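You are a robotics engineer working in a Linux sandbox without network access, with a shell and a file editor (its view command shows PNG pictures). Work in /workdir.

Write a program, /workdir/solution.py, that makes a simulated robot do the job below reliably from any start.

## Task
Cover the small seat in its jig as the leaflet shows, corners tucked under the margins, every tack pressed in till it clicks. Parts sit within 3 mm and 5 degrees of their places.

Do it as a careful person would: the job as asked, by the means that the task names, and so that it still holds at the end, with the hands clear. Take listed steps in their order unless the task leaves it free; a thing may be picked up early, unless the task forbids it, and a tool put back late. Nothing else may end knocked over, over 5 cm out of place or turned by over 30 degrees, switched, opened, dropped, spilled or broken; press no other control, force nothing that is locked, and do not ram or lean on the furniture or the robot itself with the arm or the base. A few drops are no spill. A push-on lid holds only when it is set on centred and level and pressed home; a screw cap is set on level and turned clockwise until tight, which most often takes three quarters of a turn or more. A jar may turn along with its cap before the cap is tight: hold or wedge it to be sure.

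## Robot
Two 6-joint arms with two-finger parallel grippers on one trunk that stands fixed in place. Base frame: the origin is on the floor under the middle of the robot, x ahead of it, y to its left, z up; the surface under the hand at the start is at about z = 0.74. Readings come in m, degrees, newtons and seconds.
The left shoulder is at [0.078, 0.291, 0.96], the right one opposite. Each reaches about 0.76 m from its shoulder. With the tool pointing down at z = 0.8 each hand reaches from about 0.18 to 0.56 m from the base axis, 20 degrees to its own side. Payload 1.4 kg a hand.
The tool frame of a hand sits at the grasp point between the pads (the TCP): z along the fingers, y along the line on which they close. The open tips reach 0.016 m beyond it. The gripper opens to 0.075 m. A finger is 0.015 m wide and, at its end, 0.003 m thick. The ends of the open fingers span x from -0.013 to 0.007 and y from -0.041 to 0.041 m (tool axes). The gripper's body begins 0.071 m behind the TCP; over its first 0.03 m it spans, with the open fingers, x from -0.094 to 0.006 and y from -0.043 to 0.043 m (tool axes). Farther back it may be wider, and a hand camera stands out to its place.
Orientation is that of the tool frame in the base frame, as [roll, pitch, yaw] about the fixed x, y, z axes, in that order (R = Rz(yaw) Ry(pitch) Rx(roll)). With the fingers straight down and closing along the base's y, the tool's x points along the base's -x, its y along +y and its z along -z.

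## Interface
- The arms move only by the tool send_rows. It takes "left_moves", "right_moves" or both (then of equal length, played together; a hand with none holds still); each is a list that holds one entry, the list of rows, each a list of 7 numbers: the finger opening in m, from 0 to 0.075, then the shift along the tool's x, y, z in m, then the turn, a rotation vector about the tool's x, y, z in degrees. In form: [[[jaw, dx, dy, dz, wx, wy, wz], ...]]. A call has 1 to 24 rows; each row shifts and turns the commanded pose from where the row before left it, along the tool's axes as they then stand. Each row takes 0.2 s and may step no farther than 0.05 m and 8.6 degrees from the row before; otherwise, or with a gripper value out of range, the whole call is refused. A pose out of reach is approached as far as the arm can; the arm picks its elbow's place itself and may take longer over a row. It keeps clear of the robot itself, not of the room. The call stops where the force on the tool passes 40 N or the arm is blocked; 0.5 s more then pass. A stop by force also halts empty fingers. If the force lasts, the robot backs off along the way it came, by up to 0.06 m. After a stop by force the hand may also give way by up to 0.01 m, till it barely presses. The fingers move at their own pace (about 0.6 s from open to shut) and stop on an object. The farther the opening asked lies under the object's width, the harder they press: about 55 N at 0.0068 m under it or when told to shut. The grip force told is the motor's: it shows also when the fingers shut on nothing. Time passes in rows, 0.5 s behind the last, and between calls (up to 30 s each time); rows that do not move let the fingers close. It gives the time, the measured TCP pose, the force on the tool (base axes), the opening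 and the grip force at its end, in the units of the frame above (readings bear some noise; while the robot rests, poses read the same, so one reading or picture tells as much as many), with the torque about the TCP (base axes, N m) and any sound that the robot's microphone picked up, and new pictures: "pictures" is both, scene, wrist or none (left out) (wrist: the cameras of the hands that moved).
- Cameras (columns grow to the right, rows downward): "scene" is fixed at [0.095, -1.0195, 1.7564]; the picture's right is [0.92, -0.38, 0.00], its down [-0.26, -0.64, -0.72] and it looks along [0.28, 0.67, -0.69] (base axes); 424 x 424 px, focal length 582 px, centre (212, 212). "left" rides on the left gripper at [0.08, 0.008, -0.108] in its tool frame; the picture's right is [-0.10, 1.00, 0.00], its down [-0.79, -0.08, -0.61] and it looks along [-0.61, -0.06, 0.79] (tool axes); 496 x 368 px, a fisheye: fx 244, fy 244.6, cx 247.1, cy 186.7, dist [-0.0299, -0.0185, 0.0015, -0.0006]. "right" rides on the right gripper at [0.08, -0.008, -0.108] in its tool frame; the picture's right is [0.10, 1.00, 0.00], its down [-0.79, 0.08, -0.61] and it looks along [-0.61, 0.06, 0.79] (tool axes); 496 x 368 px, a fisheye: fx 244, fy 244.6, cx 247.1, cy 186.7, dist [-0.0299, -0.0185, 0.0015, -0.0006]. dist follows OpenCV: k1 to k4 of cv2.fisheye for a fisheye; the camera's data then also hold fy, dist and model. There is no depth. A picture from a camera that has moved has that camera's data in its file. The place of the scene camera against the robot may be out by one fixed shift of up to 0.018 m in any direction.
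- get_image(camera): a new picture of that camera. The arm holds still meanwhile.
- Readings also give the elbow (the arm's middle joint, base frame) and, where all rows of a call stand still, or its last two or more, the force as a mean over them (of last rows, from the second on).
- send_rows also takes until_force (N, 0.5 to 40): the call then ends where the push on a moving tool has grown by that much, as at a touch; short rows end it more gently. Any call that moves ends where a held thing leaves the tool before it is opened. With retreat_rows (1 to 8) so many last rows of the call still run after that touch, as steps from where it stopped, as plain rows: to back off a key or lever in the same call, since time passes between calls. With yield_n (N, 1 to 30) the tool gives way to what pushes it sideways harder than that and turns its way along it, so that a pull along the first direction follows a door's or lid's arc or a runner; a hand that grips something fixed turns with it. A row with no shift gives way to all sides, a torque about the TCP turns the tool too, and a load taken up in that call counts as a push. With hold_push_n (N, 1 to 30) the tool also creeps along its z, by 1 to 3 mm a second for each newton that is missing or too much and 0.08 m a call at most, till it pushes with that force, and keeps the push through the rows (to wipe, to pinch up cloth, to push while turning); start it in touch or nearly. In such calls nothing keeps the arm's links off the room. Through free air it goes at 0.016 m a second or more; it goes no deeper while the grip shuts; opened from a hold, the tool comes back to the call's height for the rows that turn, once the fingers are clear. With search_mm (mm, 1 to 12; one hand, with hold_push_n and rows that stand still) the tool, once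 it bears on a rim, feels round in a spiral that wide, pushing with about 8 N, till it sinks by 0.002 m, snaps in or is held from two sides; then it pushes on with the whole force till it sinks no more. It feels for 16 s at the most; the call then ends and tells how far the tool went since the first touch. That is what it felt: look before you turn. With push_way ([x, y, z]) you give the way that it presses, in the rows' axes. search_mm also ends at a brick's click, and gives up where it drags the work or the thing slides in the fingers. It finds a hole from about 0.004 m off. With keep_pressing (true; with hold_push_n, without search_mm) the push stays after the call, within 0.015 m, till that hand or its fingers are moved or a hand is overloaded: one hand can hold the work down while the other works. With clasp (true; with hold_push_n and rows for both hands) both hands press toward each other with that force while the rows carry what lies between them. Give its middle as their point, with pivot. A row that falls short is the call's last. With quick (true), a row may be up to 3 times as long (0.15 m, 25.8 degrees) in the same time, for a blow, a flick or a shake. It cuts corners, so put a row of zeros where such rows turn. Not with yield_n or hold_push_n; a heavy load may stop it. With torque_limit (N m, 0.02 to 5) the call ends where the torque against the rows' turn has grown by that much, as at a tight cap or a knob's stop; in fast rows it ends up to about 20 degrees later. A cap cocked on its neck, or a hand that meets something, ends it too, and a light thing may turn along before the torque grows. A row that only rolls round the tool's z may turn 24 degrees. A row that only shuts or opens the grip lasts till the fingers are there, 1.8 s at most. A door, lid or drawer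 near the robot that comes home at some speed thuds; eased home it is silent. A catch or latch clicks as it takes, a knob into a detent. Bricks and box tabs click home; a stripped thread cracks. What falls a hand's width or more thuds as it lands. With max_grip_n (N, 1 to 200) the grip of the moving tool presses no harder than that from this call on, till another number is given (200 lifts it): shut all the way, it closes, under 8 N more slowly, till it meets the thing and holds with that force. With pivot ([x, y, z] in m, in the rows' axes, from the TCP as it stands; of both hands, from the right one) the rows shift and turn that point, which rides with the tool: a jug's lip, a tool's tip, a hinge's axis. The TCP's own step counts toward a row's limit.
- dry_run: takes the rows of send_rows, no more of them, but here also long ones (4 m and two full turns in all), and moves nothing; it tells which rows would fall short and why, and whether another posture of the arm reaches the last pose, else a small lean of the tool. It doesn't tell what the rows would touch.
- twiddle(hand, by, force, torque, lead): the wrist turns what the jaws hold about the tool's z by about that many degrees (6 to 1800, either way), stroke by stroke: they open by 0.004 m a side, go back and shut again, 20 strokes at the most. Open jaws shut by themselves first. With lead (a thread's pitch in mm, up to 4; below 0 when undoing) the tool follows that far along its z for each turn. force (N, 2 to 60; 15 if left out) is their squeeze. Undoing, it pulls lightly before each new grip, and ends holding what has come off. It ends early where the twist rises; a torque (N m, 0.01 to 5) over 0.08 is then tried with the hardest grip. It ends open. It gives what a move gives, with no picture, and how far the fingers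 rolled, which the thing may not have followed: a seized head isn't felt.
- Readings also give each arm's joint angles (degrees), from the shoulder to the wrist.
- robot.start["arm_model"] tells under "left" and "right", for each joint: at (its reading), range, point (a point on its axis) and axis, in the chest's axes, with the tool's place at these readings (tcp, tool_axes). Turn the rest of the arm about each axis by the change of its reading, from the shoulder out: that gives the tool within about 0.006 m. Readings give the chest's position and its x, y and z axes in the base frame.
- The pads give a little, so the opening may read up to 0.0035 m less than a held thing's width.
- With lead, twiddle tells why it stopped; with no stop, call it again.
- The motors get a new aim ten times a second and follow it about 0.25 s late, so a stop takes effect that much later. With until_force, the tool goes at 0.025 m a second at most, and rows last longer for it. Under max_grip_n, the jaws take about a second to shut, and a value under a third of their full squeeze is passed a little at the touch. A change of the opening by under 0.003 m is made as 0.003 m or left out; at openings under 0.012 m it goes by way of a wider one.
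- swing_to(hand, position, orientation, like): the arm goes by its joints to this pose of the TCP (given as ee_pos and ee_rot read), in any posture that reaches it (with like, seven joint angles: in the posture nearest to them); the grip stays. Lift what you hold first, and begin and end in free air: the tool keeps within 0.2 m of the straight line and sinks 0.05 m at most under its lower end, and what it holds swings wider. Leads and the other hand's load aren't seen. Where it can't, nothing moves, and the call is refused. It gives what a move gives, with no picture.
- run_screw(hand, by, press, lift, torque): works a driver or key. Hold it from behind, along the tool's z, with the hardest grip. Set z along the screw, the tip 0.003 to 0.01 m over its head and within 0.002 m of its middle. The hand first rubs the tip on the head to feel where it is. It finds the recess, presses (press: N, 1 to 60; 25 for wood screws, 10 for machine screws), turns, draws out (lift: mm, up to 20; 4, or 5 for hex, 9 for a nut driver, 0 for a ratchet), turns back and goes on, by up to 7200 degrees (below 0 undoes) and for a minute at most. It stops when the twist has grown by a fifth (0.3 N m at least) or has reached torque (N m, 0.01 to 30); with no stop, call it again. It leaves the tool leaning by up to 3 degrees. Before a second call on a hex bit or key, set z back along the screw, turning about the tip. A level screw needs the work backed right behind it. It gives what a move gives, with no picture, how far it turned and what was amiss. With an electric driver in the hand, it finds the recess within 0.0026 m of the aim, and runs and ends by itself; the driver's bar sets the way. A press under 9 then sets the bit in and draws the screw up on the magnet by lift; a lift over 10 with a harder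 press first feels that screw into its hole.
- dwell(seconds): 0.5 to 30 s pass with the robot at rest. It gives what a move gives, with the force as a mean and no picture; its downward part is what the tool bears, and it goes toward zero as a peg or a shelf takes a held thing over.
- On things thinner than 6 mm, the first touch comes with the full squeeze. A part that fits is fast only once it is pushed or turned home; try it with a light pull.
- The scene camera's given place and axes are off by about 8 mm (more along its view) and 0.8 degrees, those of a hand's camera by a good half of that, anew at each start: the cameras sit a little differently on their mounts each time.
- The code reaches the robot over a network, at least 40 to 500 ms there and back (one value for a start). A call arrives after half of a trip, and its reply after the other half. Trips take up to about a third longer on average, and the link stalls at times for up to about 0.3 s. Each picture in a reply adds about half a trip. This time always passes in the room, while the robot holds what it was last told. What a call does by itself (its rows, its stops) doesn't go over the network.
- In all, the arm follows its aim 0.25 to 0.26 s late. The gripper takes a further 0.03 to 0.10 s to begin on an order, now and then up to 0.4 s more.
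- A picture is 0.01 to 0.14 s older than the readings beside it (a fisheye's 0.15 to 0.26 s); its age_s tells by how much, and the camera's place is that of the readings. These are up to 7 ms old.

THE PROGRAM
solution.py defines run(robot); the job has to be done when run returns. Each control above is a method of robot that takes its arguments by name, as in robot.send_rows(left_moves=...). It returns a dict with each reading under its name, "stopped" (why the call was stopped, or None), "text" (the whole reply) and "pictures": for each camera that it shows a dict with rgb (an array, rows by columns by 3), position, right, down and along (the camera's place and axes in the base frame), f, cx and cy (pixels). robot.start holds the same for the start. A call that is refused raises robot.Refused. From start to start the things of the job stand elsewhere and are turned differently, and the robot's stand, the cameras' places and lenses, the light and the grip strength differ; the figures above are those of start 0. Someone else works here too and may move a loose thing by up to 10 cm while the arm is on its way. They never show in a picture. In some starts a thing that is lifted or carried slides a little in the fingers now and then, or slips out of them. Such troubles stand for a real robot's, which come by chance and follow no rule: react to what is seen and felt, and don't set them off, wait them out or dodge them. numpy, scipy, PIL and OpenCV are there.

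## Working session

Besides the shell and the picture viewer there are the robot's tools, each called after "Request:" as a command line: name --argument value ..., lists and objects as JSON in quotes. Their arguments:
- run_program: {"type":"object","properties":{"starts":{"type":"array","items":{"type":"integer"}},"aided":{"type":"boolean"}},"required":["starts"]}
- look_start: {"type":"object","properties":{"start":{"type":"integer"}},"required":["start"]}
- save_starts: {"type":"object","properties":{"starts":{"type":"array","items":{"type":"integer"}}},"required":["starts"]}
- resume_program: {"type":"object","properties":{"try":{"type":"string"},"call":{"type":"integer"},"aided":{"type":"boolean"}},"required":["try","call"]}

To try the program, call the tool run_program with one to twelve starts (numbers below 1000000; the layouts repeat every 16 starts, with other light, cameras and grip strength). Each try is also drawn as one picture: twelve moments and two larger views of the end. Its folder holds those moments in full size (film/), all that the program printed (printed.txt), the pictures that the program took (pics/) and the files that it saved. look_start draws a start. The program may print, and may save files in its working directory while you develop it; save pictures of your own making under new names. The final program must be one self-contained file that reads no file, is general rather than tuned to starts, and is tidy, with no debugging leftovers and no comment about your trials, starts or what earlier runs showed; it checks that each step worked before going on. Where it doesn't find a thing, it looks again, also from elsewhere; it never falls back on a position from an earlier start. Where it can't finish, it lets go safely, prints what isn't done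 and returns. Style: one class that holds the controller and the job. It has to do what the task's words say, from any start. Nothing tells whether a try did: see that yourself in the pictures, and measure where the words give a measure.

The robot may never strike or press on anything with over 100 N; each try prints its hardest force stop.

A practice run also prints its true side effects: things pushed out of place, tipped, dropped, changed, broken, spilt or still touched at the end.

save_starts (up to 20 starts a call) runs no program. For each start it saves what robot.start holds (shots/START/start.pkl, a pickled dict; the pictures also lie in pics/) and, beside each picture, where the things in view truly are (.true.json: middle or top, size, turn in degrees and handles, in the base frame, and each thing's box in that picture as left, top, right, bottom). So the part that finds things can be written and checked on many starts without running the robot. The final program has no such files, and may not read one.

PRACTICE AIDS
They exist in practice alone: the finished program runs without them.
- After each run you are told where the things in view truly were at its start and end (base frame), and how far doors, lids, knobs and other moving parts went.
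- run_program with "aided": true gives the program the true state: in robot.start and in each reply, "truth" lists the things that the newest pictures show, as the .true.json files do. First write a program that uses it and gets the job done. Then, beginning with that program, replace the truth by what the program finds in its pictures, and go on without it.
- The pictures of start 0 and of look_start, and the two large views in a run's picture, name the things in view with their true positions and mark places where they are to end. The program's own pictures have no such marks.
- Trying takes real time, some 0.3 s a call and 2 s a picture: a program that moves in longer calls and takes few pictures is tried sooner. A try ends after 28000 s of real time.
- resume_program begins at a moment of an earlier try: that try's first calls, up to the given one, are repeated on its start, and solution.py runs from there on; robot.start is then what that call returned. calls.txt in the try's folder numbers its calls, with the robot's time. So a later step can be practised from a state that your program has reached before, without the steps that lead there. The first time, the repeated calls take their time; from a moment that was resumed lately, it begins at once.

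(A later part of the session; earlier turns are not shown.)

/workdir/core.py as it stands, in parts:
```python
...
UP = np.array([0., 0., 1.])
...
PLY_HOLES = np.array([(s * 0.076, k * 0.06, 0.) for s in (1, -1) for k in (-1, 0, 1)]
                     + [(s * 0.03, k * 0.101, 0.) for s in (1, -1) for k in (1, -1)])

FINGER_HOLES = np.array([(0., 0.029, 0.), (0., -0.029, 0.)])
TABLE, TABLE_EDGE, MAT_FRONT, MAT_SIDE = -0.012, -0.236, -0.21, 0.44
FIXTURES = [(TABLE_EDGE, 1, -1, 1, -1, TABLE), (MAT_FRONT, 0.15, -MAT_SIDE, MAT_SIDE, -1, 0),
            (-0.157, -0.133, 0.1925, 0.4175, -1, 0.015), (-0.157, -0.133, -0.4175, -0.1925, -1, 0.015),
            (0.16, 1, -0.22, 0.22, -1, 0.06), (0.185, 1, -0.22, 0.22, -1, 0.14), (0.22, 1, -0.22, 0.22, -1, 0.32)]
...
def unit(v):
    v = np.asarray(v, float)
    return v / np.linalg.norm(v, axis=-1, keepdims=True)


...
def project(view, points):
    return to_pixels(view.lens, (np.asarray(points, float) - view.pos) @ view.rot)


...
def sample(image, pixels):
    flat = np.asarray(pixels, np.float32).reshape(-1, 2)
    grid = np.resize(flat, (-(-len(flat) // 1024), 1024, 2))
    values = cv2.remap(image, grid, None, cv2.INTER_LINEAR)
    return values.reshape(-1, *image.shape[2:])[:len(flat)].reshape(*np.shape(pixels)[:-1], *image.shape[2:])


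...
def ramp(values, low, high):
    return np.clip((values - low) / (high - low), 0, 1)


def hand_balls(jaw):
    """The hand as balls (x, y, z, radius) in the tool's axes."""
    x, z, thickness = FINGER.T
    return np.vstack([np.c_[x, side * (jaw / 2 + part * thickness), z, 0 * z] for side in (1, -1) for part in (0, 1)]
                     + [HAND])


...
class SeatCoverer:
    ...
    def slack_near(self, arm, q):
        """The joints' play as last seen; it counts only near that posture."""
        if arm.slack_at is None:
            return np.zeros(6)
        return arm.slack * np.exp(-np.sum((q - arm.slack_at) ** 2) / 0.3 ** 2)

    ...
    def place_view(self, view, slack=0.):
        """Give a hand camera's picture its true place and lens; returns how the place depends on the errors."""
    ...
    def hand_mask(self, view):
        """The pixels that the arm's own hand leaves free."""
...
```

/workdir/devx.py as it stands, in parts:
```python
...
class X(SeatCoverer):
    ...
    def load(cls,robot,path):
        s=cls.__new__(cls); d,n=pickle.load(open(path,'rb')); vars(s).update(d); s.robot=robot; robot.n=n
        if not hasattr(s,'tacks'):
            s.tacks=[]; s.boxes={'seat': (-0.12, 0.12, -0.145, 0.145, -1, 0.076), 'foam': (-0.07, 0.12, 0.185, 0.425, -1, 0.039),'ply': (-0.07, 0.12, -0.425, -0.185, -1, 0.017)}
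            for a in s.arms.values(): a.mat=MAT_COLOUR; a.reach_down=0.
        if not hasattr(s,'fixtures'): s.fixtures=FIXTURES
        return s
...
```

```bash
cd /workdir && sed -n 278,480p core.py
```

```text
        self.robot = robot
        self.reply = robot.start
        self.arms = {side: self.make_arm(side, k) for k, side in enumerate(SIDES)}
        self.origin, self.heading = np.array([0.5, 0., 0.752]), np.eye(3)
        self.prior, self.spread = np.tile(ARM_PRIOR, 2), np.tile(ARM_SPREAD, 2)
        self.fit = self.prior.copy()
        self.covariance = np.diag(self.spread ** 2)
        self.sightings, self.tacks, self.fixtures = [], [], []
        self.boxes = {'seat': (-0.12, 0.12, -0.145, 0.145, -1, 0.076), 'foam': (-0.07, 0.12, 0.185, 0.425, -1, 0.039),
                      'ply': (-0.07, 0.12, -0.425, -0.185, -1, 0.017)}
        self.take(robot.start)
        for arm in self.arms.values():
            arm.aim = arm.now.pos, arm.now.rot

    # ---------------------------------------------------------------- the arms and their errors

    def make_arm(self, side, index):
        start = self.robot.start
        model, picture = start['arm_model'][side], start['pictures'][side]
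        chest, axes = np.array(start['chest position']), np.array(start['chest axes']).T
        limits = np.radians(model['range'])[JOINTS]
        arm = Bag(side=side, params=slice(index * len(ARM_PRIOR), (index + 1) * len(ARM_PRIOR)),
                  q0=np.radians(model['at'])[JOINTS], low=limits[:, 0] + 0.03, high=limits[:, 1] - 0.03,
                  points=np.array(model['point'])[JOINTS] @ axes.T + chest,
                  axes=unit(np.array(model['axis'])[JOINTS] @ axes.T), tcp=axes @ model['tcp'] + chest,
                  tool=squared(axes @ np.array(model['tool_axes']).T), now=None, slack=np.zeros(6), slack_at=None,
                  jaw=min(0.075, start[side + '_width']), mat=MAT_COLOUR, reach_down=0.)
        arm.low[2] = np.radians(21)
        rot = Rotation.from_euler('xyz', start[side + '_ee_rot'], degrees=True).as_matrix()
        arm.camera_pos = rot.T @ (picture['position'] - np.array(start[side + '_ee_pos']))
        arm.camera_rot = rot.T @ squared(np.array([picture[k] for k in ('right', 'down', 'along')]).T)
        arm.lens = Bag(focal=np.array([picture['f'], picture['fy']]), centre=np.array([picture['cx'], picture['cy']]),
                       dist=np.array(picture['dist']))
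        return arm

    def take(self, reply):
        """Keep the readings of a reply."""
        self.reply = reply
        for side, arm in self.arms.items():
            q = np.radians(reply[side + '_joint angles'])[JOINTS]
            lag = np.zeros(6) if arm.now is None else np.clip(arm.now.lag + (q - arm.now.q) / np.radians(0.15), -1, 1)
            arm.now = Bag(q=q, lag=lag, pos=np.array(reply[side + '_ee_pos']),
                          rot=Rotation.from_euler('xyz', reply[side + '_ee_rot'], degrees=True).as_matrix())
            arm.width, arm.force = reply[side + '_width'], self.heading.T @ reply[side + '_contact_force']

    def true_tool(self, arm, reading, slack=0.):
        """Where the tool really is in the jig's frame at a reading, and how that depends on the arm's errors."""
        x = self.fit[arm.params]
        p0, r0, points, axes = forward(arm, reading.q)
        torques = weight_torques(r0, points, axes)
        errors = x[ZERO] + slack
        errors[1:5] += x[SAG] * torques
        errors[[0, 4, 5]] -= x[PLAY] * reading.lag[[0, 4, 5]]
        p1, r1, points, axes = forward(arm, reading.q + errors)
        links = unit(points[2:4] - points[1:3])
        frame = self.heading.T @ turn(np.r_[x[TILT], 0])
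        foot = self.heading.T @ (points[0] - self.origin) + x[BASE]
        pos = foot + frame @ (p1 + reading.pos - p0 + x[LINK] @ links - points[0])
        rot = frame @ r1 @ r0.T @ reading.rot
        points, axes = foot + (points - points[0]) @ frame.T, axes @ frame.T
        joints = np.vstack([np.cross(axes, pos - points).T, axes.T])
        jac = np.zeros((6, len(x)))
        jac[:, ZERO], jac[:, SAG] = joints, joints[:, 1:5] * torques
        jac[:, PLAY] = -joints[:, [0, 4, 5]] * reading.lag[[0, 4, 5]]
        jac[:3, BASE], jac[:3, LINK] = np.eye(3), frame @ links.T
        jac[:3, TILT], jac[3:, TILT] = np.cross(self.heading[:2], pos - foot).T, self.heading[:2].T
        return pos, rot, jac

    def slack_near(self, arm, q):
        """The joints' play as last seen; it counts only near that posture."""
        if arm.slack_at is None:
            return np.zeros(6)
        return arm.slack * np.exp(-np.sum((q - arm.slack_at) ** 2) / 0.3 ** 2)

    def tool(self, arm):
        return self.true_tool(arm, arm.now, self.slack_near(arm, arm.now.q))[:2]

    def posture(self, arm, pos, rot, near=None):
        """The reading at which the tool really has this pose, or None if it is out of reach."""
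        want_pos, want_rot = self.origin + self.heading @ pos, self.heading @ rot
        if near is None:
            wrist = want_pos - 0.2 * want_rot[:, 2] - 0.044 * want_rot[:, 0] - arm.points[0]
            swing = np.radians(bearing(wrist))
            roll = np.radians(wrap(bearing([want_rot[1, 1], -want_rot[0, 1]]) - bearing(wrist)))
            sign = np.sign(arm.axes[0, 2])
            q = np.clip([sign * swing, 0.6, 1.4, 0.9, 1.57, -sign * roll], arm.low, arm.high)
            near = Bag(q=q, lag=arm.now.lag)
            near.pos, near.rot = forward(arm, q)[:2]
        wide = Bag(**{**vars(arm), 'low': arm.low - 0.1, 'high': arm.high + 0.1})
        for _ in range(3):
            p, r, _ = self.true_tool(arm, near, self.slack_near(arm, near.q))
            goal_pos = near.pos + self.heading @ (pos - p)
            goal_rot = self.heading @ rot @ r.T @ self.heading.T @ near.rot
            q = inverse(wide, goal_pos, goal_rot, near.q)
            if q is None:
                return None
            near = Bag(q=q, lag=arm.now.lag, pos=goal_pos, rot=goal_rot)
        return near if np.all(q > arm.low) and np.all(q < arm.high) else None

    # ---------------------------------------------------------------- seeing

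    def place_view(self, view, slack=0.):
        """Give a hand camera's picture its true place and lens; returns how the place depends on the errors."""
        arm = self.arms[view.side]
        x = self.fit[arm.params]
        view.tool_pos, view.tool_rot, jac = self.true_tool(arm, view.reading, slack)
        lever = view.tool_rot @ (arm.camera_pos + x[SHIFT])
        view.pos, view.rot = view.tool_pos + lever, view.tool_rot @ turn(x[TURN]) @ arm.camera_rot
        view.lens = Bag(focal=arm.lens.focal * (1 + x[LENS][0]), centre=arm.lens.centre + x[LENS][1:],
                        dist=arm.lens.dist)
        jac[:3] -= skew(lever) @ jac[3:]
        jac[:3, SHIFT] = jac[3:, TURN] = view.tool_rot
        return jac

    def make_view(self, arm, picture):
        axes = squared(np.array([picture[k] for k in ('right', 'down', 'along')]).T)
        reading = Bag(**{**vars(arm.now), 'rot': axes @ arm.camera_rot.T})
        view = Bag(side=arm.side, reading=reading, rgb=picture['rgb'].astype(np.float32), width=arm.width, marks=[])
        self.place_view(view, self.slack_near(arm, reading.q))
        return view

    def new_part(self, pose, spread):
        """Add the unknown pose (x, y, z, turns about x, y, z) of a thing to the fit; returns where it is kept."""
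        self.prior, self.spread, self.fit = np.r_[self.prior, pose], np.r_[self.spread, spread], np.r_[self.fit, pose]
        self.covariance = np.pad(self.covariance, (0, 6))
        self.covariance[-6:, -6:] = np.diag(np.square(spread))
        return slice(len(self.fit) - 6, len(self.fit))

    def on_part(self, part, points):
        if part is None:
            return np.array(points, float)
        return self.fit[part][:3] + np.asarray(points, float) @ turn(self.fit[part][3:]).T

    def mark_model(self, view, marks):
        """Where marks (part, point) should show, how that depends on the fit, and on the joints' play."""
        arm = self.arms[view.side]
        place = self.place_view(view)
        points = np.array([view.tool_pos + view.tool_rot @ mark[1] if mark[0] == 'hand' else self.on_part(*mark[:2])
                           for mark in marks])
        pixels = project(view, points)
        slopes = np.stack([project(view, points + step) - pixels for step in 1e-6 * np.eye(3)], -1) / 1e-6
        jac = np.zeros((len(marks), 2, len(self.fit)))
        for row, slope, point, pixel, mark in zip(jac, slopes, points, pixels, marks):
            own = np.hstack([-slope, slope @ skew(point - view.pos)]) @ place
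            own[:, LENS] = np.c_[pixel - view.lens.centre, np.eye(2)]
            if mark[0] == 'hand':
                own[:, ZERO] = own[:, BASE.start:LENS.start] = 0
            row[:, arm.params] = own
            if isinstance(mark[0], slice):
                row[:, mark[0]] = np.hstack([slope, -slope @ skew(point - self.fit[mark[0]][:3])])
        jac = jac.reshape(-1, len(self.fit))
        return pixels.ravel(), jac, jac[:, arm.params][:, ZERO] * SLACK

    def weigh(self, view):
        """Turn a picture's marks (part, point, pixel, blur) into their share of the normal equations."""
        pixels, jac, play = self.mark_model(view, view.marks)
        miss = np.concatenate([mark[2] for mark in view.marks]) - pixels
        noise = np.diag(np.repeat([mark[3] for mark in view.marks], 2) ** 2) + play @ play.T
        root = np.linalg.cholesky(noise)
        view.rows = solve_triangular(root, jac, lower=True)
        view.values = solve_triangular(root, miss + jac @ self.fit, lower=True)
        view.slack = SLACK * (play.T @ np.linalg.solve(noise, miss))

    def refit(self, views):
        for view in views:
            self.weigh(view)
        normal, right = np.diag(self.spread ** -2.), self.prior / self.spread ** 2
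        for view in self.sightings:
            n = view.rows.shape[1]
            normal[:n, :n] += view.rows.T @ view.rows
            right[:n] += view.rows.T @ view.values
        self.covariance = np.linalg.inv(normal)
        self.fit = self.covariance @ right

    def learn(self, view, marks):
        """Refine the fit by the marks seen in a picture, leaving out those that don't agree with the rest."""
        marks = list(marks)
        while marks:
            pixels, jac, play = self.mark_model(view, marks)
            miss = np.concatenate([mark[2] for mark in marks]) - pixels
            doubt = jac @ self.covariance @ jac.T
            noise = np.diag(np.repeat([mark[3] for mark in marks], 2) ** 2 + 1e-3 * np.diag(doubt)) + play @ play.T
            sureness = np.linalg.inv(doubt + 2 * noise)
            odd = np.abs(sureness @ miss / np.sqrt(np.diag(sureness))).reshape(-1, 2).max(1)
            if odd.max() < 4:
                break
            marks.pop(odd.argmax())
        arm = self.arms[view.side]
        if marks:
            view.marks = marks
            self.sightings.append(view)
            own = [other for other in self.sightings if other.side == view.side]
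            for _ in range(3):
                self.refit(own if len(own) < 16 else [view])
            self.weigh(view)
            arm.slack, arm.slack_at = view.slack, view.reading.q
        self.place_view(view, self.slack_near(arm, view.reading.q))
        return len(marks)

    def hole_marks(self, view, holes, part, points, reach):
        """Pair the holes seen in a picture with the drilled holes of a part."""
        places = self.on_part(part, points)
        seen = on_level(view, holes, places[:, 2].mean())[:, :2]
```

```bash
cd /workdir && sed -n 480,682p core.py
```

```text
        seen = on_level(view, holes, places[:, 2].mean())[:, :2]
        turns = np.arange(-8, 9, 2) if reach > 0.01 else [0]
        _, pairs, _, _ = match_pattern(places[:, :2], seen, turns, reach, 0.004)
        return [(part, points[i], holes[k], 0.15) for i, k in pairs]

    def tip_marks(self, view):
        """The hand's own fingertips, where they stand against something bright."""
        marks = []
        for side in (1, -1) if view.width > 0.04 else ():
            point = FINGERTIP + [0, side * (view.width / 2 + 0.0013), 0]
            tip, base = project(view, view.tool_pos + np.array([point, point - [0.004, 0, 0.01]]) @ view.tool_rot.T)
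            way = unit(base - tip)
            along, across = np.mgrid[-26:26:0.25, -20:20:0.25]
            pixels = tip + along[..., None] * way + across[..., None] * [way[1], -way[0]]
            red = sample(view.rgb[..., 0], pixels)
            bright, dark = np.median(red[:24]), np.percentile(red[-40:], 12)
            _, labels, boxes, _ = cv2.connectedComponentsWithStats((red < (bright + dark) / 2).astype(np.uint8))
            finger = labels == np.bincount(labels[-8:].ravel(), minlength=2)[1:].argmax() + 1
            if bright < 1.9 * dark or not finger.any() or finger[:24].any():
                continue
            end = along[finger].min()
            if 15 < (finger & (along < end + 6)).sum() / 16 < 45:
                marks.append(('hand', point, pixels[finger & (along < end + 2)].mean(0) - way, 0.5))
        return marks

    def hand_mask(self, view):
        """The pixels that the arm's own hand leaves free."""
        free = np.zeros(view.rgb.shape[:2], np.uint8)
        cv2.circle(free, tuple(int(v) for v in view.lens.centre), 255, 1, -1)
        x, z, thickness = FINGER.T
        for side in (1, -1):
            edges = [np.c_[x, side * (view.width / 2 + y), z] for y in (0 * x - 0.0005, thickness + 0.0005)]
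            for k in range(len(FINGER) // 2 - 1):
                slab = np.vstack([edge[[k, k + 1, -k - 1, -k - 2]] for edge in edges])
                pixels = project(view, view.tool_pos + slab @ view.tool_rot.T)
                cv2.fillConvexPoly(free, cv2.convexHull(pixels.round().astype(np.int32)), 0)
        free[int(view.lens.centre[1]) + 65:, 100:395] = 0
        return cv2.erode(free, np.ones((3, 3)))

    def tint(self, view):
        """Work out, pixel by pixel, what looks like a tack's head and what like its pin."""
        if hasattr(view, 'head'):
            return
        rgb = cv2.GaussianBlur(view.rgb, (0, 0), 0.7)
        red, green, blue = rgb[::3, ::3].reshape(-1, 3).T
        mat = (green > 1.08 * red) & (green > 1.03 * blue) & (green > 35) & (blue > 0.85 * red)
        arm = self.arms[view.side]
        if mat.sum() > 1500:
            arm.mat = np.median(np.c_[red, green, blue][mat], 0)
        red, green, blue = (rgb * MAT_COLOUR / arm.mat + 3).transpose(2, 0, 1)
        plain = ramp(np.log(red / np.maximum(green, blue)), -0.15, -0.03)
        wood = ramp(np.log(red / blue), 0.36, 0.5) * ramp(red, 35, 55)
        pale = ramp(blue - cv2.morphologyEx(blue, cv2.MORPH_OPEN, np.ones((9, 9))), 12, 50)
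        view.head = plain * (1 - wood) * ramp(green, 125, 100)
        view.pin = pale * (1 - wood)
        rows, columns = np.mgrid[:rgb.shape[0]:4, :rgb.shape[1]:4]
        ground = on_level(view, np.stack([columns, rows], -1) + 1.5, TABLE)[..., 0].astype(np.float32)
        view.on_table = cv2.resize(np.clip(ground, -1, 1), rgb.shape[1::-1]) > TABLE_EDGE + 0.002
        view.free = self.hand_mask(view)

    def patch(self, view, point):
        """The surroundings of a point as the camera faces them, weighted for tack_match."""
        self.tint(view)
        ray = unit(point - view.pos)
        across = unit(np.cross(ray, view.rot[:, 1]))
        patch = Bag(eye=view.pos, ray=ray, distance=np.linalg.norm(point - view.pos),
                    plane=np.array([across, np.cross(ray, across)]))
        grid = np.mgrid[-0.024:0.0241:0.001, -0.024:0.0241:0.001].reshape(2, -1).T
        patch.grid = grid[np.linalg.norm(grid, axis=1) < 0.024]
        pixels = project(view, point + patch.grid @ patch.plane)
        head, pin, free, on_table = (sample(layer.astype(np.float32), pixels)
                                     for layer in (view.head, view.pin, view.free, view.on_table))
        patch.head = free * np.minimum(2 * head - 1, on_table) / 180
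        patch.pin = free * (2 * pin + 0.6 * head - 0.7) / 120
        patch.seen = free[np.linalg.norm(patch.grid, axis=1) < 0.01].mean()
        return patch

    def spot_tacks(self, view):
        """The pixels at the middles of blobs that may be the heads of tacks."""
        self.tint(view)
        blobs = ((view.head > 0.5) & view.on_table & (view.free > 0)).astype(np.uint8)
        blobs = cv2.morphologyEx(blobs, cv2.MORPH_OPEN, cv2.getStructuringElement(cv2.MORPH_ELLIPSE, (4, 4)))
        _, _, boxes, middles = cv2.connectedComponentsWithStats(blobs)
        found = []
        for box, middle in zip(boxes[1:], middles[1:]):
            place = on_level(view, middle - 0.5, 0.004)
            size = np.linalg.norm(place - view.pos) / view.lens.focal[0]
            if size < 0.0014 and 3e-5 < box[4] * size ** 2 < 5e-4 and max(box[2:4]) * size < 0.035:
                found.append(middle - 0.5)
        return found

    def fit_tack(self, views, pixel):
        """The tack at a pixel of the first view that best explains all views: resting on the mat, table or a rack."""
        best = None
        for ground in (0., TABLE, RACK_HOLES[0, 2] + 0.002):
            start = on_level(views[0], pixel, ground + 0.006)
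            inside = min(start[0] - MAT_FRONT, MAT_SIDE - abs(start[1]))
            in_rack = np.linalg.norm(RACK_HOLES[:, :2] - start[:2], axis=1).min() < 0.007
            if not (inside > -0.006 if ground == 0 else inside < 0.003 if ground < 0 else in_rack):
                continue
            patches = [self.patch(view, start) for view in views]
            patches = [patch for patch in patches if patch.seen > 0.3]
            if not patches:
                continue

            def place(poses):
                rise = np.radians(poses[:, 3])
                height = ground + HEAD_RADIUS * np.abs(np.cos(rise)) + HEAD_HALF * np.abs(np.sin(rise))
                ray = patches[0].ray
                heads = start + np.c_[poses[:, :2], 0 * rise] + np.outer((height - start[2]) / ray[2], ray)
                return heads, tack_axis(poses[:, 2], poses[:, 3])

            def rate(poses):
                return sum(tack_match(patch, *place(poses)) for patch in patches) / len(patches)

            kinds = [[(0, 0, 0, -90)]] if ground > 0 else [[(0, 0, yaw, 0) for yaw in range(0, 360, 15)], [(0, 0, 0, 90)]]
            for poses in kinds:
                poses = np.array(poses, float)
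                pose = poses[rate(poses).argmax()]
                steps = np.diag([0.002, 0.002, 10, 10])[:2 if pose[3] else 4 if ground < 0 else 3]
                for _ in range(16):
                    poses = pose + np.vstack([0 * pose, steps, -steps])
                    poses[:, 3] = pose[3] if len(steps) < 4 else np.clip(poses[:, 3], 0, 40)
                    scores = rate(poses)
                    pose, steps = poses[scores.argmax()], steps * (0.5 if scores.argmax() == 0 else 1)
                    if steps[0, 0] < 0.0001:
                        break
                head, axis = (values[0] for values in place(pose[None]))
                inside = min(head[0] - MAT_FRONT, MAT_SIDE - abs(head[1]))
                overlap = -inside if ground == 0 else inside + 0.006 if ground < 0 else 0
                score = scores.max() - 100 * max(overlap - 0.001, 0)
                if best is None or score > best.score:
                    best = Bag(head=head, axis=axis, ground=ground, score=score)
        return best

    # ---------------------------------------------------------------- keeping clear

    def obstacles(self):
        front, top = self.heading.T[0] @ ([0.175, 0, 0] - self.origin), 0.852 - self.origin[2]
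        return np.array(self.fixtures + list(self.boxes.values()) + [(-1, front, -1, 1, top - 0.055, top)])

    def clearance(self, pos, rot, jaw, ground=None):
        """The least gap between the hand at a pose and anything else; a ground that it is meant to graze counts less."""
        balls, boxes = hand_balls(jaw), self.obstacles()
        points = pos + balls[:, :3] @ rot.T
        if ground is not None:
            boxes[np.abs(boxes[:, 5] - ground) < 0.0025, 5] -= 0.003
        gaps = box_gaps(points, boxes).min(1)
        for tack in self.tacks:
            if pos[2] < 0.1 and np.linalg.norm(tack.head - pos) < 0.2:
                gaps = np.minimum(gaps, tack_gaps(points, tack))
        return (gaps - balls[:, 3]).min()

    def reaches(self, arm, pos, rot, rise=0.025):
        """Whether the arm gets to a pose and to one above it with some joint travel to spare."""
        for lift in {0, rise}:
            goal = self.posture(arm, pos + lift * UP, rot)
            if goal is None or min((goal.q - arm.low).min(), (arm.high - goal.q).min()) < 0.03:
                return False
        return True

    def radial(self, arm, point):
        """The bearing of a point from the arm's foot."""
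        return bearing(point - self.heading.T @ (arm.points[0] - self.origin))

    def vantage(self, arm, point, distance=0.19, turns=(0, 30, -30, 60, -60, 90, -90)):
        """A free pose from which the hand's camera looks down on a point, or None."""
        for pitch, farther in ((-5, 0), (-5, 0.03), (10, 0.02), (10, 0.06), (25, 0.06), (25, 0.1), (35, 0.13)):
            for turned in turns:
                rot = attitude(self.radial(arm, point) + turned, pitch)
                pos = point - rot @ (arm.camera_pos + (distance + farther) * np.array([-0.33, 0, 0.944]))
                if self.clearance(pos, rot, 0.06) > 0.012 and self.reaches(arm, pos, rot, 0):
                    return pos, rot
        return None

    # ---------------------------------------------------------------- moving

    def send(self, arm, rows, rest=0, pictures='none', **options):
        """Play rows and then so many still ones, 24 to a call; a picture comes with the last call only."""
        rows = rows + [[float(arm.jaw)] + [0.] * 6] * rest
        for i in range(0, len(rows), 24):
            shown = pictures if i + 24 >= len(rows) else 'none'
            self.take(self.robot.send_rows(**{arm.side + '_moves': [rows[i:i + 24]]}, pictures=shown, **options))
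            if self.reply['stopped']:
                arm.aim = arm.now.pos, arm.now.rot
                break
        return self.reply

    def rows_to(self, arm, pos, rot, step):
        """Rows that take the arm's aim straight to a pose as the readings give it."""
        here, axes = arm.aim
        twist = rotvec(axes.T @ rot)
        count = int(max(np.linalg.norm(pos - here) / step, np.degrees(np.linalg.norm(twist)) / 8.4)) + 1
        rows = []
        for _ in range(count):
            rows.append([float(v) for v in (arm.jaw, *(axes.T @ (pos - here) / count), *np.degrees(twist / count))])
            axes = axes @ turn(twist / count)
        arm.aim = pos, rot
        return rows

    def move(self, arm, *poses, step=0.03, **options):
        """Go through poses of the jig's frame in straight lines."""
        goals = [self.posture(arm, np.asarray(pos, float), rot) for pos, rot in poses]
```

View /workdir/start0/pics/000_scene.png

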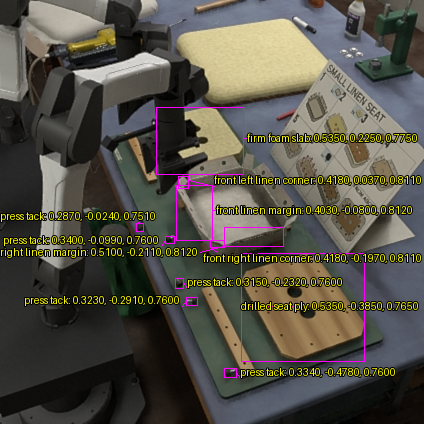

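```bash
cd /workdir && ls runs/013_start0 runs/013_start0/pics | head -50 && cat runs/013_start0/out.txt && cat mont.py && python3 -c "
import pickle,numpy as np,cv2,sys
sys.path.insert(0,'.')
V=pickle.load(open('runs/013_start0/views.pkl','rb'))
ims=[v.rgb.astype(np.uint8) for v in V]
print(len(ims))
sel=[0,4,6,7,9,13,15,16,17]
ims=[ims[i] for i in sel]
cv2.imwrite('v/a.png',np.vstack([np.hstack(ims[i:i+3]) for i in range(0,9,3)])[...,::-1])
"; cat shots/0/pics/*scene*.true.json | head -c 3000
```

```text
runs/013_start0:
calls.txt
film
film.png
log.pkl
out.txt
pics
printed.txt
solution.py
surveyed.pkl
views.pkl

runs/013_start0/pics:
000_left.json
000_left.png
000_right.json
000_right.png
000_scene.json
000_scene.png
003_left.json
003_left.png
006_right.json
006_right.png
009_right.json
009_right.png
010_right.json
010_right.png
012_right.json
012_right.png
013_right.json
013_right.png
015_right.json
015_right.png
016_right.json
016_right.png
018_right.json
018_right.png
019_right.json
019_right.png
020_right.json
020_right.png
023_left.json
023_left.png
025_left.json
025_left.png
026_left.json
026_left.png
028_left.json
028_left.png
029_left.json
[ 0.5014 -0.0775  0.752 ] -0.7262018856345662 5
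   look right 15 10 10 jump [-3.8  4.6  3.2]
   look right 12 5 5 jump [-1.1  0.8 -0.7]
   look right 14 15 15 jump [-0.7  0.3 -0.8]
   look right 14 13 13 jump [ 0.7 -0.2  0.3]
   look right 10 11 11 jump [ 0.3 -0.8 -0.2]
   look right 10 9 9 jump [ 0.7 -1.   0. ]
   look right 11 7 7 jump [-0.5  0.  -0.7]
   look right 9 7 7 jump [0.1 0.1 0. ]
   look right 13 12 12 jump [ 0.8 -0.1  0. ]
right [-0.43  0.15 -0.09  0.48  1.03 -5.53] [-2.  -4.7  2.2] [0.2 0.3 0.3] [-0.26  0.29  0.43] [-7.4 12.8 -2.3] [-0.01 -1.65]
   look left 3 2 2 jump [-0.8  1.7  4.1]
   look left 5 5 5 jump [ 0.4 -0.5  0.1]
   look left 8 6 6 jump [-0.3 -0.5 -0.3]
   look left 3 1 1 jump [-0.1 -0.   0.1]
   look left 0 1 1 jump [-0. -0.  0.]
   look left 1 1 1 jump [-0.6  2.3 -1.8]
   look left 5 3 2 jump [-0.8 -0.1  2.6]
   look left 4 3 3 jump [ 0.1 -0.   0. ]
   look left 5 5 5 jump [1.2 0.  0.3]
left [0.64 0.18 0.17 1.13 1.16 2.41] [-0.4 -2.2  4. ] [0.5 0.7 0.5] [-0.1  -0.22 -0.32] [6.4 6.7 5.4] [-0.16 -0.2 ]
[ 0.0251 -0.305   0.0171 -0.0012  0.001  -0.0006]
CHECKPOINT surveyed 25
import sys
from PIL import Image, ImageDraw
def mont(files,out,cols=3,scale=1.0,crop=None):
    ims=[Image.open(f).convert('RGB') for f in files]
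    if crop: ims=[i.crop(crop) for i in ims]
    ims=[i.resize((int(i.width*scale),int(i.height*scale)),Image.BICUBIC) for i in ims]
    w=max(i.width for i in ims);h=max(i.height for i in ims)
    W=Image.new('RGB',(w*cols,h*((len(ims)+cols-1)//cols)))
    for k,i in enumerate(ims):
        ImageDraw.Draw(i).text((2,2),files[k].split('/')[-1],fill=(255,255,0))
        W.paste(i,((k%cols)*w,(k//cols)*h))
    W.save(out)
if __name__=='__main__':
    a=sys.argv; crop=None
    if a[1].startswith('crop='): crop=tuple(map(int,a[1][5:].split(','))); a=a[1:]
    mont(a[4:],a[1],int(a[2]),float(a[3]),crop)
18
{"time_s": 0.0, "things": [{"name": "firm foam slab", "centre": [0.535, 0.225, 0.775], "size": [0.237, 0.187, 0.03], "yaw": -90.0, "tilt": 0, "foot_top_z": [0.76, 0.79], "box": [156, 107, 243, 174]}, {"name": "drilled seat ply", "centre": [0.535, -0.385, 0.765], "size": [0.238, 0.188, 0.009], "yaw": -90.0, "tilt": 0, "foot_top_z": [0.76, 0.769], "box": [241, 253, 364, 361]}, {"name": "press tack", "centre": [0.369, 0.065, 0.76], "size": [0.016, 0.016, 0.022], "yaw": 102.0, "tilt": 91, "foot_top_z": [0.752, 0.768]}, {"name": "press tack", "centre": [0.4, 0.233, 0.76], "size": [0.016, 0.016, 0.022], "yaw": 176.0, "tilt": 91, "foot_top_z": [0.752, 0.768]}, {"name": "press tack", "centre": [0.331, 0.334, 0.76], "size": [0.016, 0.016, 0.022], "yaw": -90.0, "tilt": 91, "foot_top_z": [0.752, 0.768]}, {"name": "press tack", "centre": [0.453, 0.385, 0.748], "size": [0.016, 0.016, 0.022], "yaw": 67.0, "tilt": 91, "foot_top_z": [0.74, 0.756]}, {"name": "press tack", "centre": [0.41, 0.267, 0.76], "size": [0.016, 0.016, 0.022], "yaw": 49.0, "tilt": 91, "foot_top_z": [0.752, 0.768]}, {"name": "press tack", "centre": [0.34, -0.099, 0.76], "size": [0.016, 0.016, 0.022], "yaw": -162.0, "tilt":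 91, "foot_top_z": [0.752, 0.768], "box": [165, 236, 174, 243]}, {"name": "press tack", "centre": [0.287, -0.024, 0.751], "size": [0.016, 0.016, 0.022], "yaw": 170.0, "tilt": 180, "foot_top_z": [0.74, 0.762], "box": [136, 223, 143, 231]}, {"name": "press tack", "centre": [0.334, -0.478, 0.76], "size": [0.016, 0.016, 0.022], "yaw": 177.0, "tilt": 91, "foot_top_z": [0.752, 0.768], "box": [224, 368, 236, 377]}, {"name": "press tack", "centre": [0.323, -0.291, 0.76], "size": [0.016, 0.016, 0.022], "yaw": -22.0, "tilt": 91, "foot_top_z": [0.752, 0.768], "box": [186, 297, 197, 305]}, {"name": "press tack", "centre": [0.315, -0.232, 0.76], "size": [0.016, 0.016, 0.022], "yaw": -87.0, "tilt": 91, "foot_top_z": [0.752, 0.768], "box": [175, 278, 183, 288]}, {"name": "front linen margin", "centre": [0.403, -0.08, 0.812], "moves": "turns", "axis": [0.0, 1.0, 0.0], "pivot": [0.413, -0.08, 0.798], "now": -35.1, "shut_open": [-60.0, 93.0], "box": [176, 185, 212, 240]}, {"name": "front right linen corner", "centre": [0.418, -0.197, 0.811], "moves": "turns", "axis": [-0.71, 0.71, 0.0], "pivot": [0.425, -0.19, 0.796], "now": -35.1, "shut_open": [-60.0, 93.0], "box": [210, 240, 224, 247]}, {"name": "front left linen corner", "centre": [0.418, 0.037, 0.811], "moves": "turns", "axis": [0.71, 0.71, 0.0], "pivot": [0.425, 0.03, 0.796], "now": -35.1, "shut_open": [-60.0, 93.0], "box": [178, 176, 188, 188]}, {"name": "right linen margin", "centre": [0.51, -0.211, 0.812], "moves": "turns", "axis": [-1.0, 0.0, 0.0], "pivot": [0.51, -0.202, 0.798], "now": -35.1, "shut_open": [-60.0, 93.0], "box": [224, 227, 283, 246]}]}
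```

View /workdir/v/a.png

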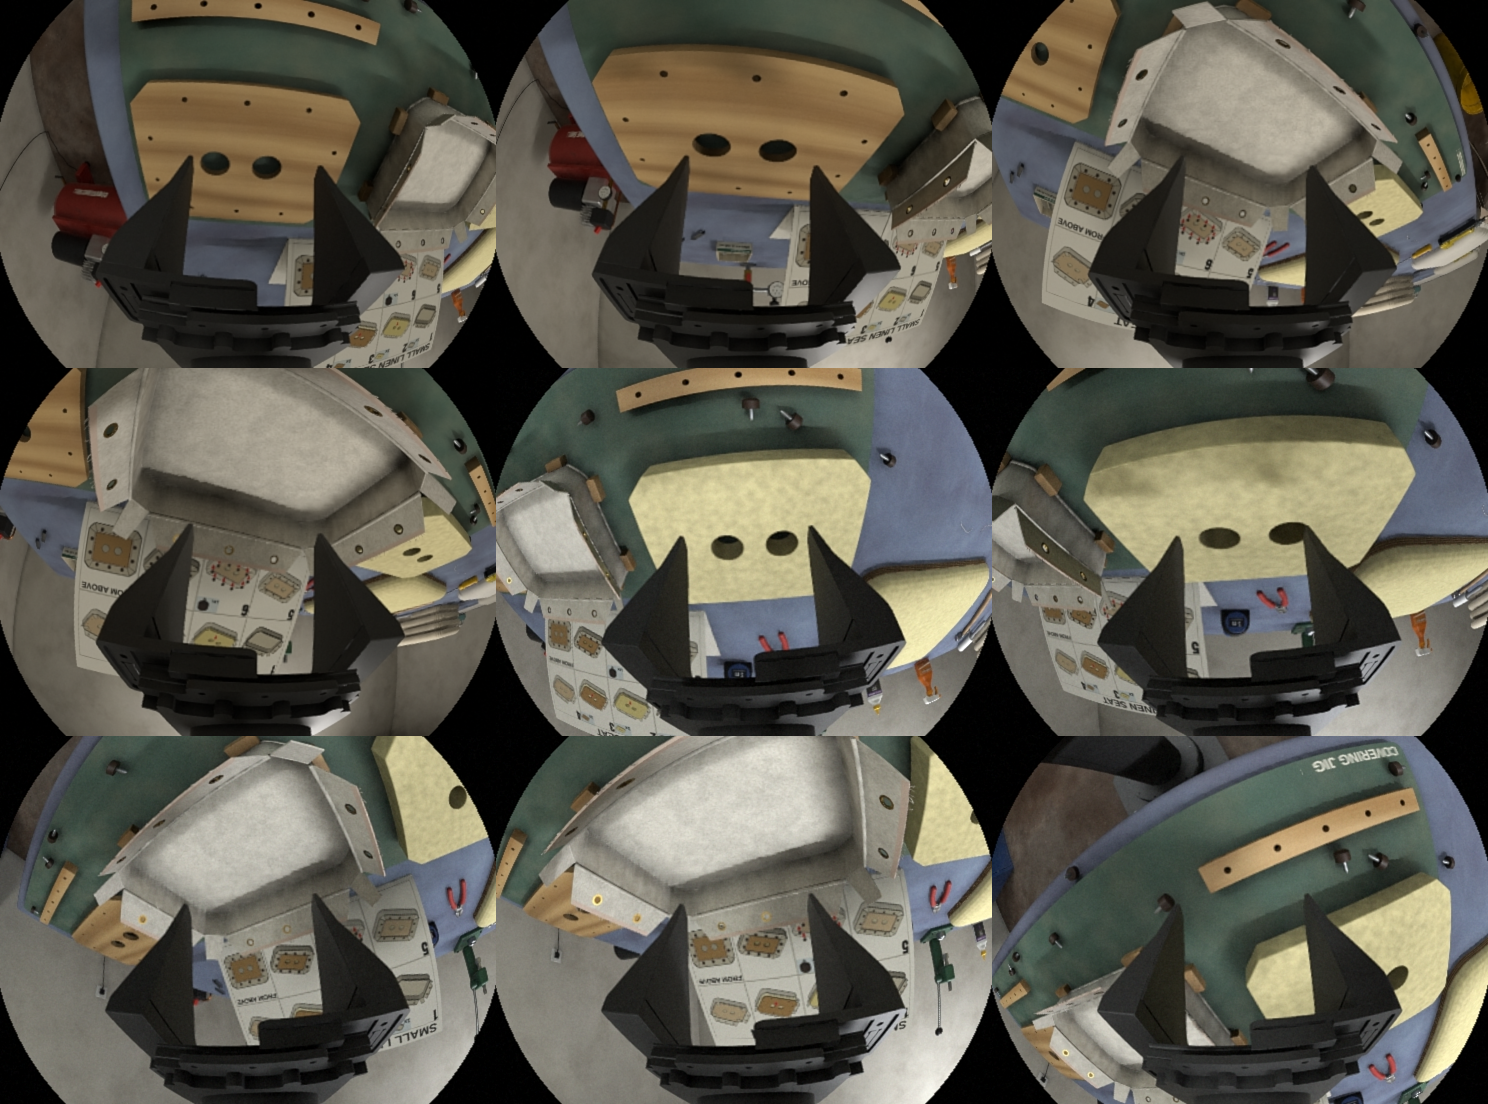

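```bash
cd /workdir && cat > t10.py <<'E'
import pickle,sys
from devx import *
class R0: pass
def eyelets(angle=-35.1):
    out=[]
    for h in PLY_HOLES:
        k=0 if abs(h[0])>0.07 else 1
        outw=np.zeros(3); outw[k]=np.sign(h[k])
        piv=h.copy(); piv[k]=outw[k]*(0.0965,0.1215)[k]; piv[2]=0.046
        a=np.radians(angle); d=np.cos(a)*UP-np.sin(a)*outw
        out.append((piv+0.0205*d,np.cross(UP,outw),d))
    return out
if __name__=='__main__':
  rows=[]
  for st in (0,1,4):
    s=X.load(R0(),f'runs/013_start{st}/surveyed.pkl'); V=pickle.load(open(f'runs/013_start{st}/views.pkl','rb'))
    ims=[]
    for i,v in enumerate(V):
        s.place_view(v)
        for k,(c,e1,e2) in enumerate(eyelets()):
            px=project(v,c); n=np.cross(e1,e2); ray=unit(c-v.pos)
            if not(0<px[0]<495 and 0<px[1]<367) or not s.hand_mask(v)[int(px[1]),int(px[0])] or abs(n@ray)<0.4 or np.linalg.norm(c-v.pos)>0.27: continue
            g=np.mgrid[-0.015:0.0151:0.0004,-0.015:0.0151:0.0004]
            im=sample(v.rgb,project(v,c+g[1][...,None]*e1-g[0][...,None]*e2)).astype(np.uint8).copy()
            cv2.circle(im,(38,38),0,(255,0,0),2); cv2.putText(im,f'{i} {k}',(0,10),0,0.35,(255,255,0)); ims.append(im)
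    while len(ims)%18: ims.append(0*ims[0])
    rows+=[np.hstack(ims[i:i+18]) for i in range(0,len(ims),18)]
  cv2.imwrite('v/a.png',np.vstack(rows)[...,::-1])
E
python3 t10.py; cat runs/013_start1/out.txt runs/013_start4/out.txt | grep -v look
```

```text
[ 0.5464 -0.0366  0.752 ] -0.39205671697018835 5
right [-0.41 -0.23 -0.21 -1.37 -0.04 -0.94] [0.  1.2 2.7] [0.2 0.4 0.4] [-0.65 -0.61 -0.03] [-20.9  -2.5  -1.3] [-0.02 -1.04]
left [ 1.13 -0.15 -0.07  0.43  2.29  2.25] [-4.2 -2.7 -2.8] [0.6 0.8 0.5] [-0.16 -0.19 -0.19] [-6.2 -4.4  4.6] [-0.32 -0.05]
[ 0.0251 -0.3051  0.017  -0.0001  0.0006 -0.0001]
CHECKPOINT surveyed 25
[ 0.4978 -0.1873  0.752 ] -3.055051093540826 5
right [-2.84 -0.35 -0.07 -2.07  0.99 -2.77] [-0.1  0.4 -5.7] [0.2 0.4 0.4] [-0.66 -0.49 -0.1 ] [-25.9  18.9  -1.6] [-0.03 -1.36]
skip 5 a place is out of the left arm's reach
skip 6 a place is out of the left arm's reach
skip 7 a place is out of the left arm's reach
left [ 3.01  0.56  0.2   0.83  0.3  -1.74] [-0.6  1.1  3.4] [0.5 0.7 0.5] [-0.37 -0.15  0.11] [22.7 14.3  6.7] [ 0.1  -0.44]
[ 0.0251 -0.3051  0.0171 -0.0017  0.0014 -0.0007]
CHECKPOINT surveyed 23
```

View /workdir/v/a.png

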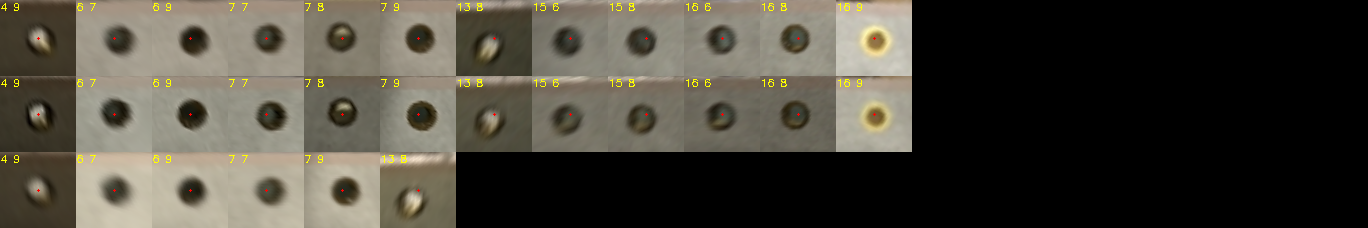

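```bash
cd /workdir && cp core.py old_core2.py && python3 - <<'E'
import re
s=open('core.py').read()
s=s.replace('''FINGER_HOLES = np.array([(0., 0.029, 0.), (0., -0.029, 0.)])
''','''FINGER_HOLES = np.array([(0., 0.029, 0.), (0., -0.029, 0.)])
FINGER_HOLE_RADIUS, EYELET_RADIUS, EYELET_OUT, FLAP_LENGTH = 0.016, 0.0057, 0.0205, 0.035
CIRCLE = np.array([(np.cos(a), np.sin(a)) for a in np.arange(32) * np.pi / 16])
''')
s=s.replace('''def hand_balls(jaw):''','''def looks_like(stuff, rgb):
    """From 0 to 1, how well colours fit foam, ply or linen."""
    red, green, blue = np.moveaxis(np.log(rgb + 4), -1, 0)
    if stuff == 'foam':
        return ramp(green - blue, 0.15, 0.25) * ramp(np.abs(red - green), 0.17, 0.12) * ramp(green, 3.9, 4.3)
    if stuff == 'ply':
        return ramp(red - blue, 0.36, 0.5) * ramp(red - green, 0.1, 0.17) * ramp(red, 3.7, 4.1)
    return ramp(np.abs(red - blue), 0.42, 0.3) * ramp(red - green, -0.12, -0.07) * ramp(green, 3.7, 4.1)


def ring_map(view, centre, axes, radius, reach, stuff):
    """Places in a plane round a centre, and how much each looks like the middle of a round opening in some stuff."""
    size = int(8 * reach / radius) + 1
    places = centre + np.mgrid[-size - 10:size + 11, -size - 10:size + 11].transpose(1, 2, 0) @ axes * radius / 8
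    pixels = project(view, places)
    rgb, free = sample(view.rgb, pixels), sample(view.free, pixels)
    colour, weight = np.log(rgb + 10), looks_like(stuff, rgb) * free
    total = 0
    for way in CIRCLE:
        inner, outer = (np.s_[i:i + 2 * size + 1, k:k + 2 * size + 1]
                        for i, k in (10 + np.round(r * way).astype(int) for r in (6.3, 9.9)))
        total += weight[outer] * free[inner] * np.tanh(np.linalg.norm(colour[outer] - colour[inner], axis=-1) / 0.35)
    return places[10:-10, 10:-10].reshape(-1, 3), cv2.blur(total / len(CIRCLE), (2, 2)).ravel()


def ring_middle(view, centre, axes, radius):
    """The exact middle of a round edge and the share of it that shows."""
    radii = radius * np.linspace(0.6, 1.4, 33)
    middles = (radii[1:] + radii[:-1]) / 2
    for width in (0.3, 0.2, 0.2):
        pixels = project(view, centre + radii[:, None, None] * (CIRCLE @ axes))
        rgb = sample(view.rgb, pixels)
        slopes = np.linalg.norm(np.diff(rgb, axis=0), axis=-1) * np.exp(-((middles / radius - 1) / width) ** 2 / 2)[:, None]
        edges = middles @ slopes ** 4 / ((slopes ** 4).sum(0) + 1e-9) - radius
        shows = sample(view.free, pixels[8:-8]).all(0) & (slopes.sum(0) > 0.1 * np.linalg.norm(rgb[-1], axis=-1))
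        weights, design = 1. * shows, np.c_[CIRCLE, np.ones(len(CIRCLE))]
        for _ in range(4):
            fit = np.linalg.solve((design.T * weights) @ design + np.diag([0.01, 0.01, 3]), (design.T * weights) @ edges)
            weights = shows / (1 + ((edges - design @ fit) / 0.0005) ** 2)
        centre = centre + fit[:2] @ axes
    return centre, weights.mean()


def hand_balls(jaw):''')
s=s.replace('''        self.place_view(view, self.slack_near(arm, reading.q))
        return view
''','''        self.place_view(view, self.slack_near(arm, reading.q))
        view.free = self.hand_mask(view)
        return view
''')
s=s.replace('''        view.free = self.hand_mask(view)

    def patch''','''
    def patch''')
open('core.py','w').write(s)
E
cat > t11.py <<'E'
import pickle,sys
from devx import *
from t10 import eyelets,R0
rows=[]
for st in (0,1,4):
    s=X.load(R0(),f'runs/013_start{st}/surveyed.pkl'); V=pickle.load(open(f'runs/013_start{st}/views.pkl','rb'))
    ims=[]
    for i,v in enumerate(V):
        s.place_view(v); v.free=s.hand_mask(v)
        T=[(c,np.array([e1,e2]),EYELET_RADIUS,'linen') for c,e1,e2 in eyelets()]
        T+=[(h+[0.025,0.305,0.038],np.eye(3)[:2],0.016,'foam') for h in FINGER_HOLES]+[(h+[0.025,-0.305,0.017],np.eye(3)[:2],0.016,'ply') for h in FINGER_HOLES]
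        for k,(c,ax,r,stuff) in enumerate(T):
            px=project(v,c); n=np.cross(*ax); ray=unit(c-v.pos)
            if not(0<px[0]<495 and 0<px[1]<367) or not v.free[int(px[1]),int(px[0])] or abs(n@ray)<0.3 or r*abs(n@ray)/np.linalg.norm(c-v.pos)*244<2: continue
            P,S=ring_map(v,c,ax,r,0.008,stuff); c1=P[S.argmax()]; c2,share=ring_middle(v,c1,ax,r)
            g=np.mgrid[-2.6:2.6:76j,-2.6:2.6:76j]*r
            im=sample(v.rgb,project(v,c2+g[1][...,None]*ax[0]-g[0][...,None]*ax[1])).astype(np.uint8).copy()
            for u in CIRCLE[::2]: cv2.circle(im,tuple((37.5+u*37.5/2.6).round().astype(int).tolist()),0,(255,0,0),1)
            cv2.putText(im,f'{i} {k} {np.linalg.norm(project(v,c2)-px):.1f}',(0,10),0,0.35,(0,255,255)); cv2.putText(im,f'{S.max():.2f} {share:.2f}',(0,72),0,0.35,(0,255,255)); ims.append(im)
    while len(ims)%20: ims.append(0*ims[0])
    rows+=[np.hstack(ims[i:i+20]) for i in range(0,len(ims),20)]
cv2.imwrite('v/a.png',np.vstack(rows)[...,::-1])
E
time python3 t11.py
```

```text
real	0m2.097s
user	0m1.553s
sys	0m0.340s
```

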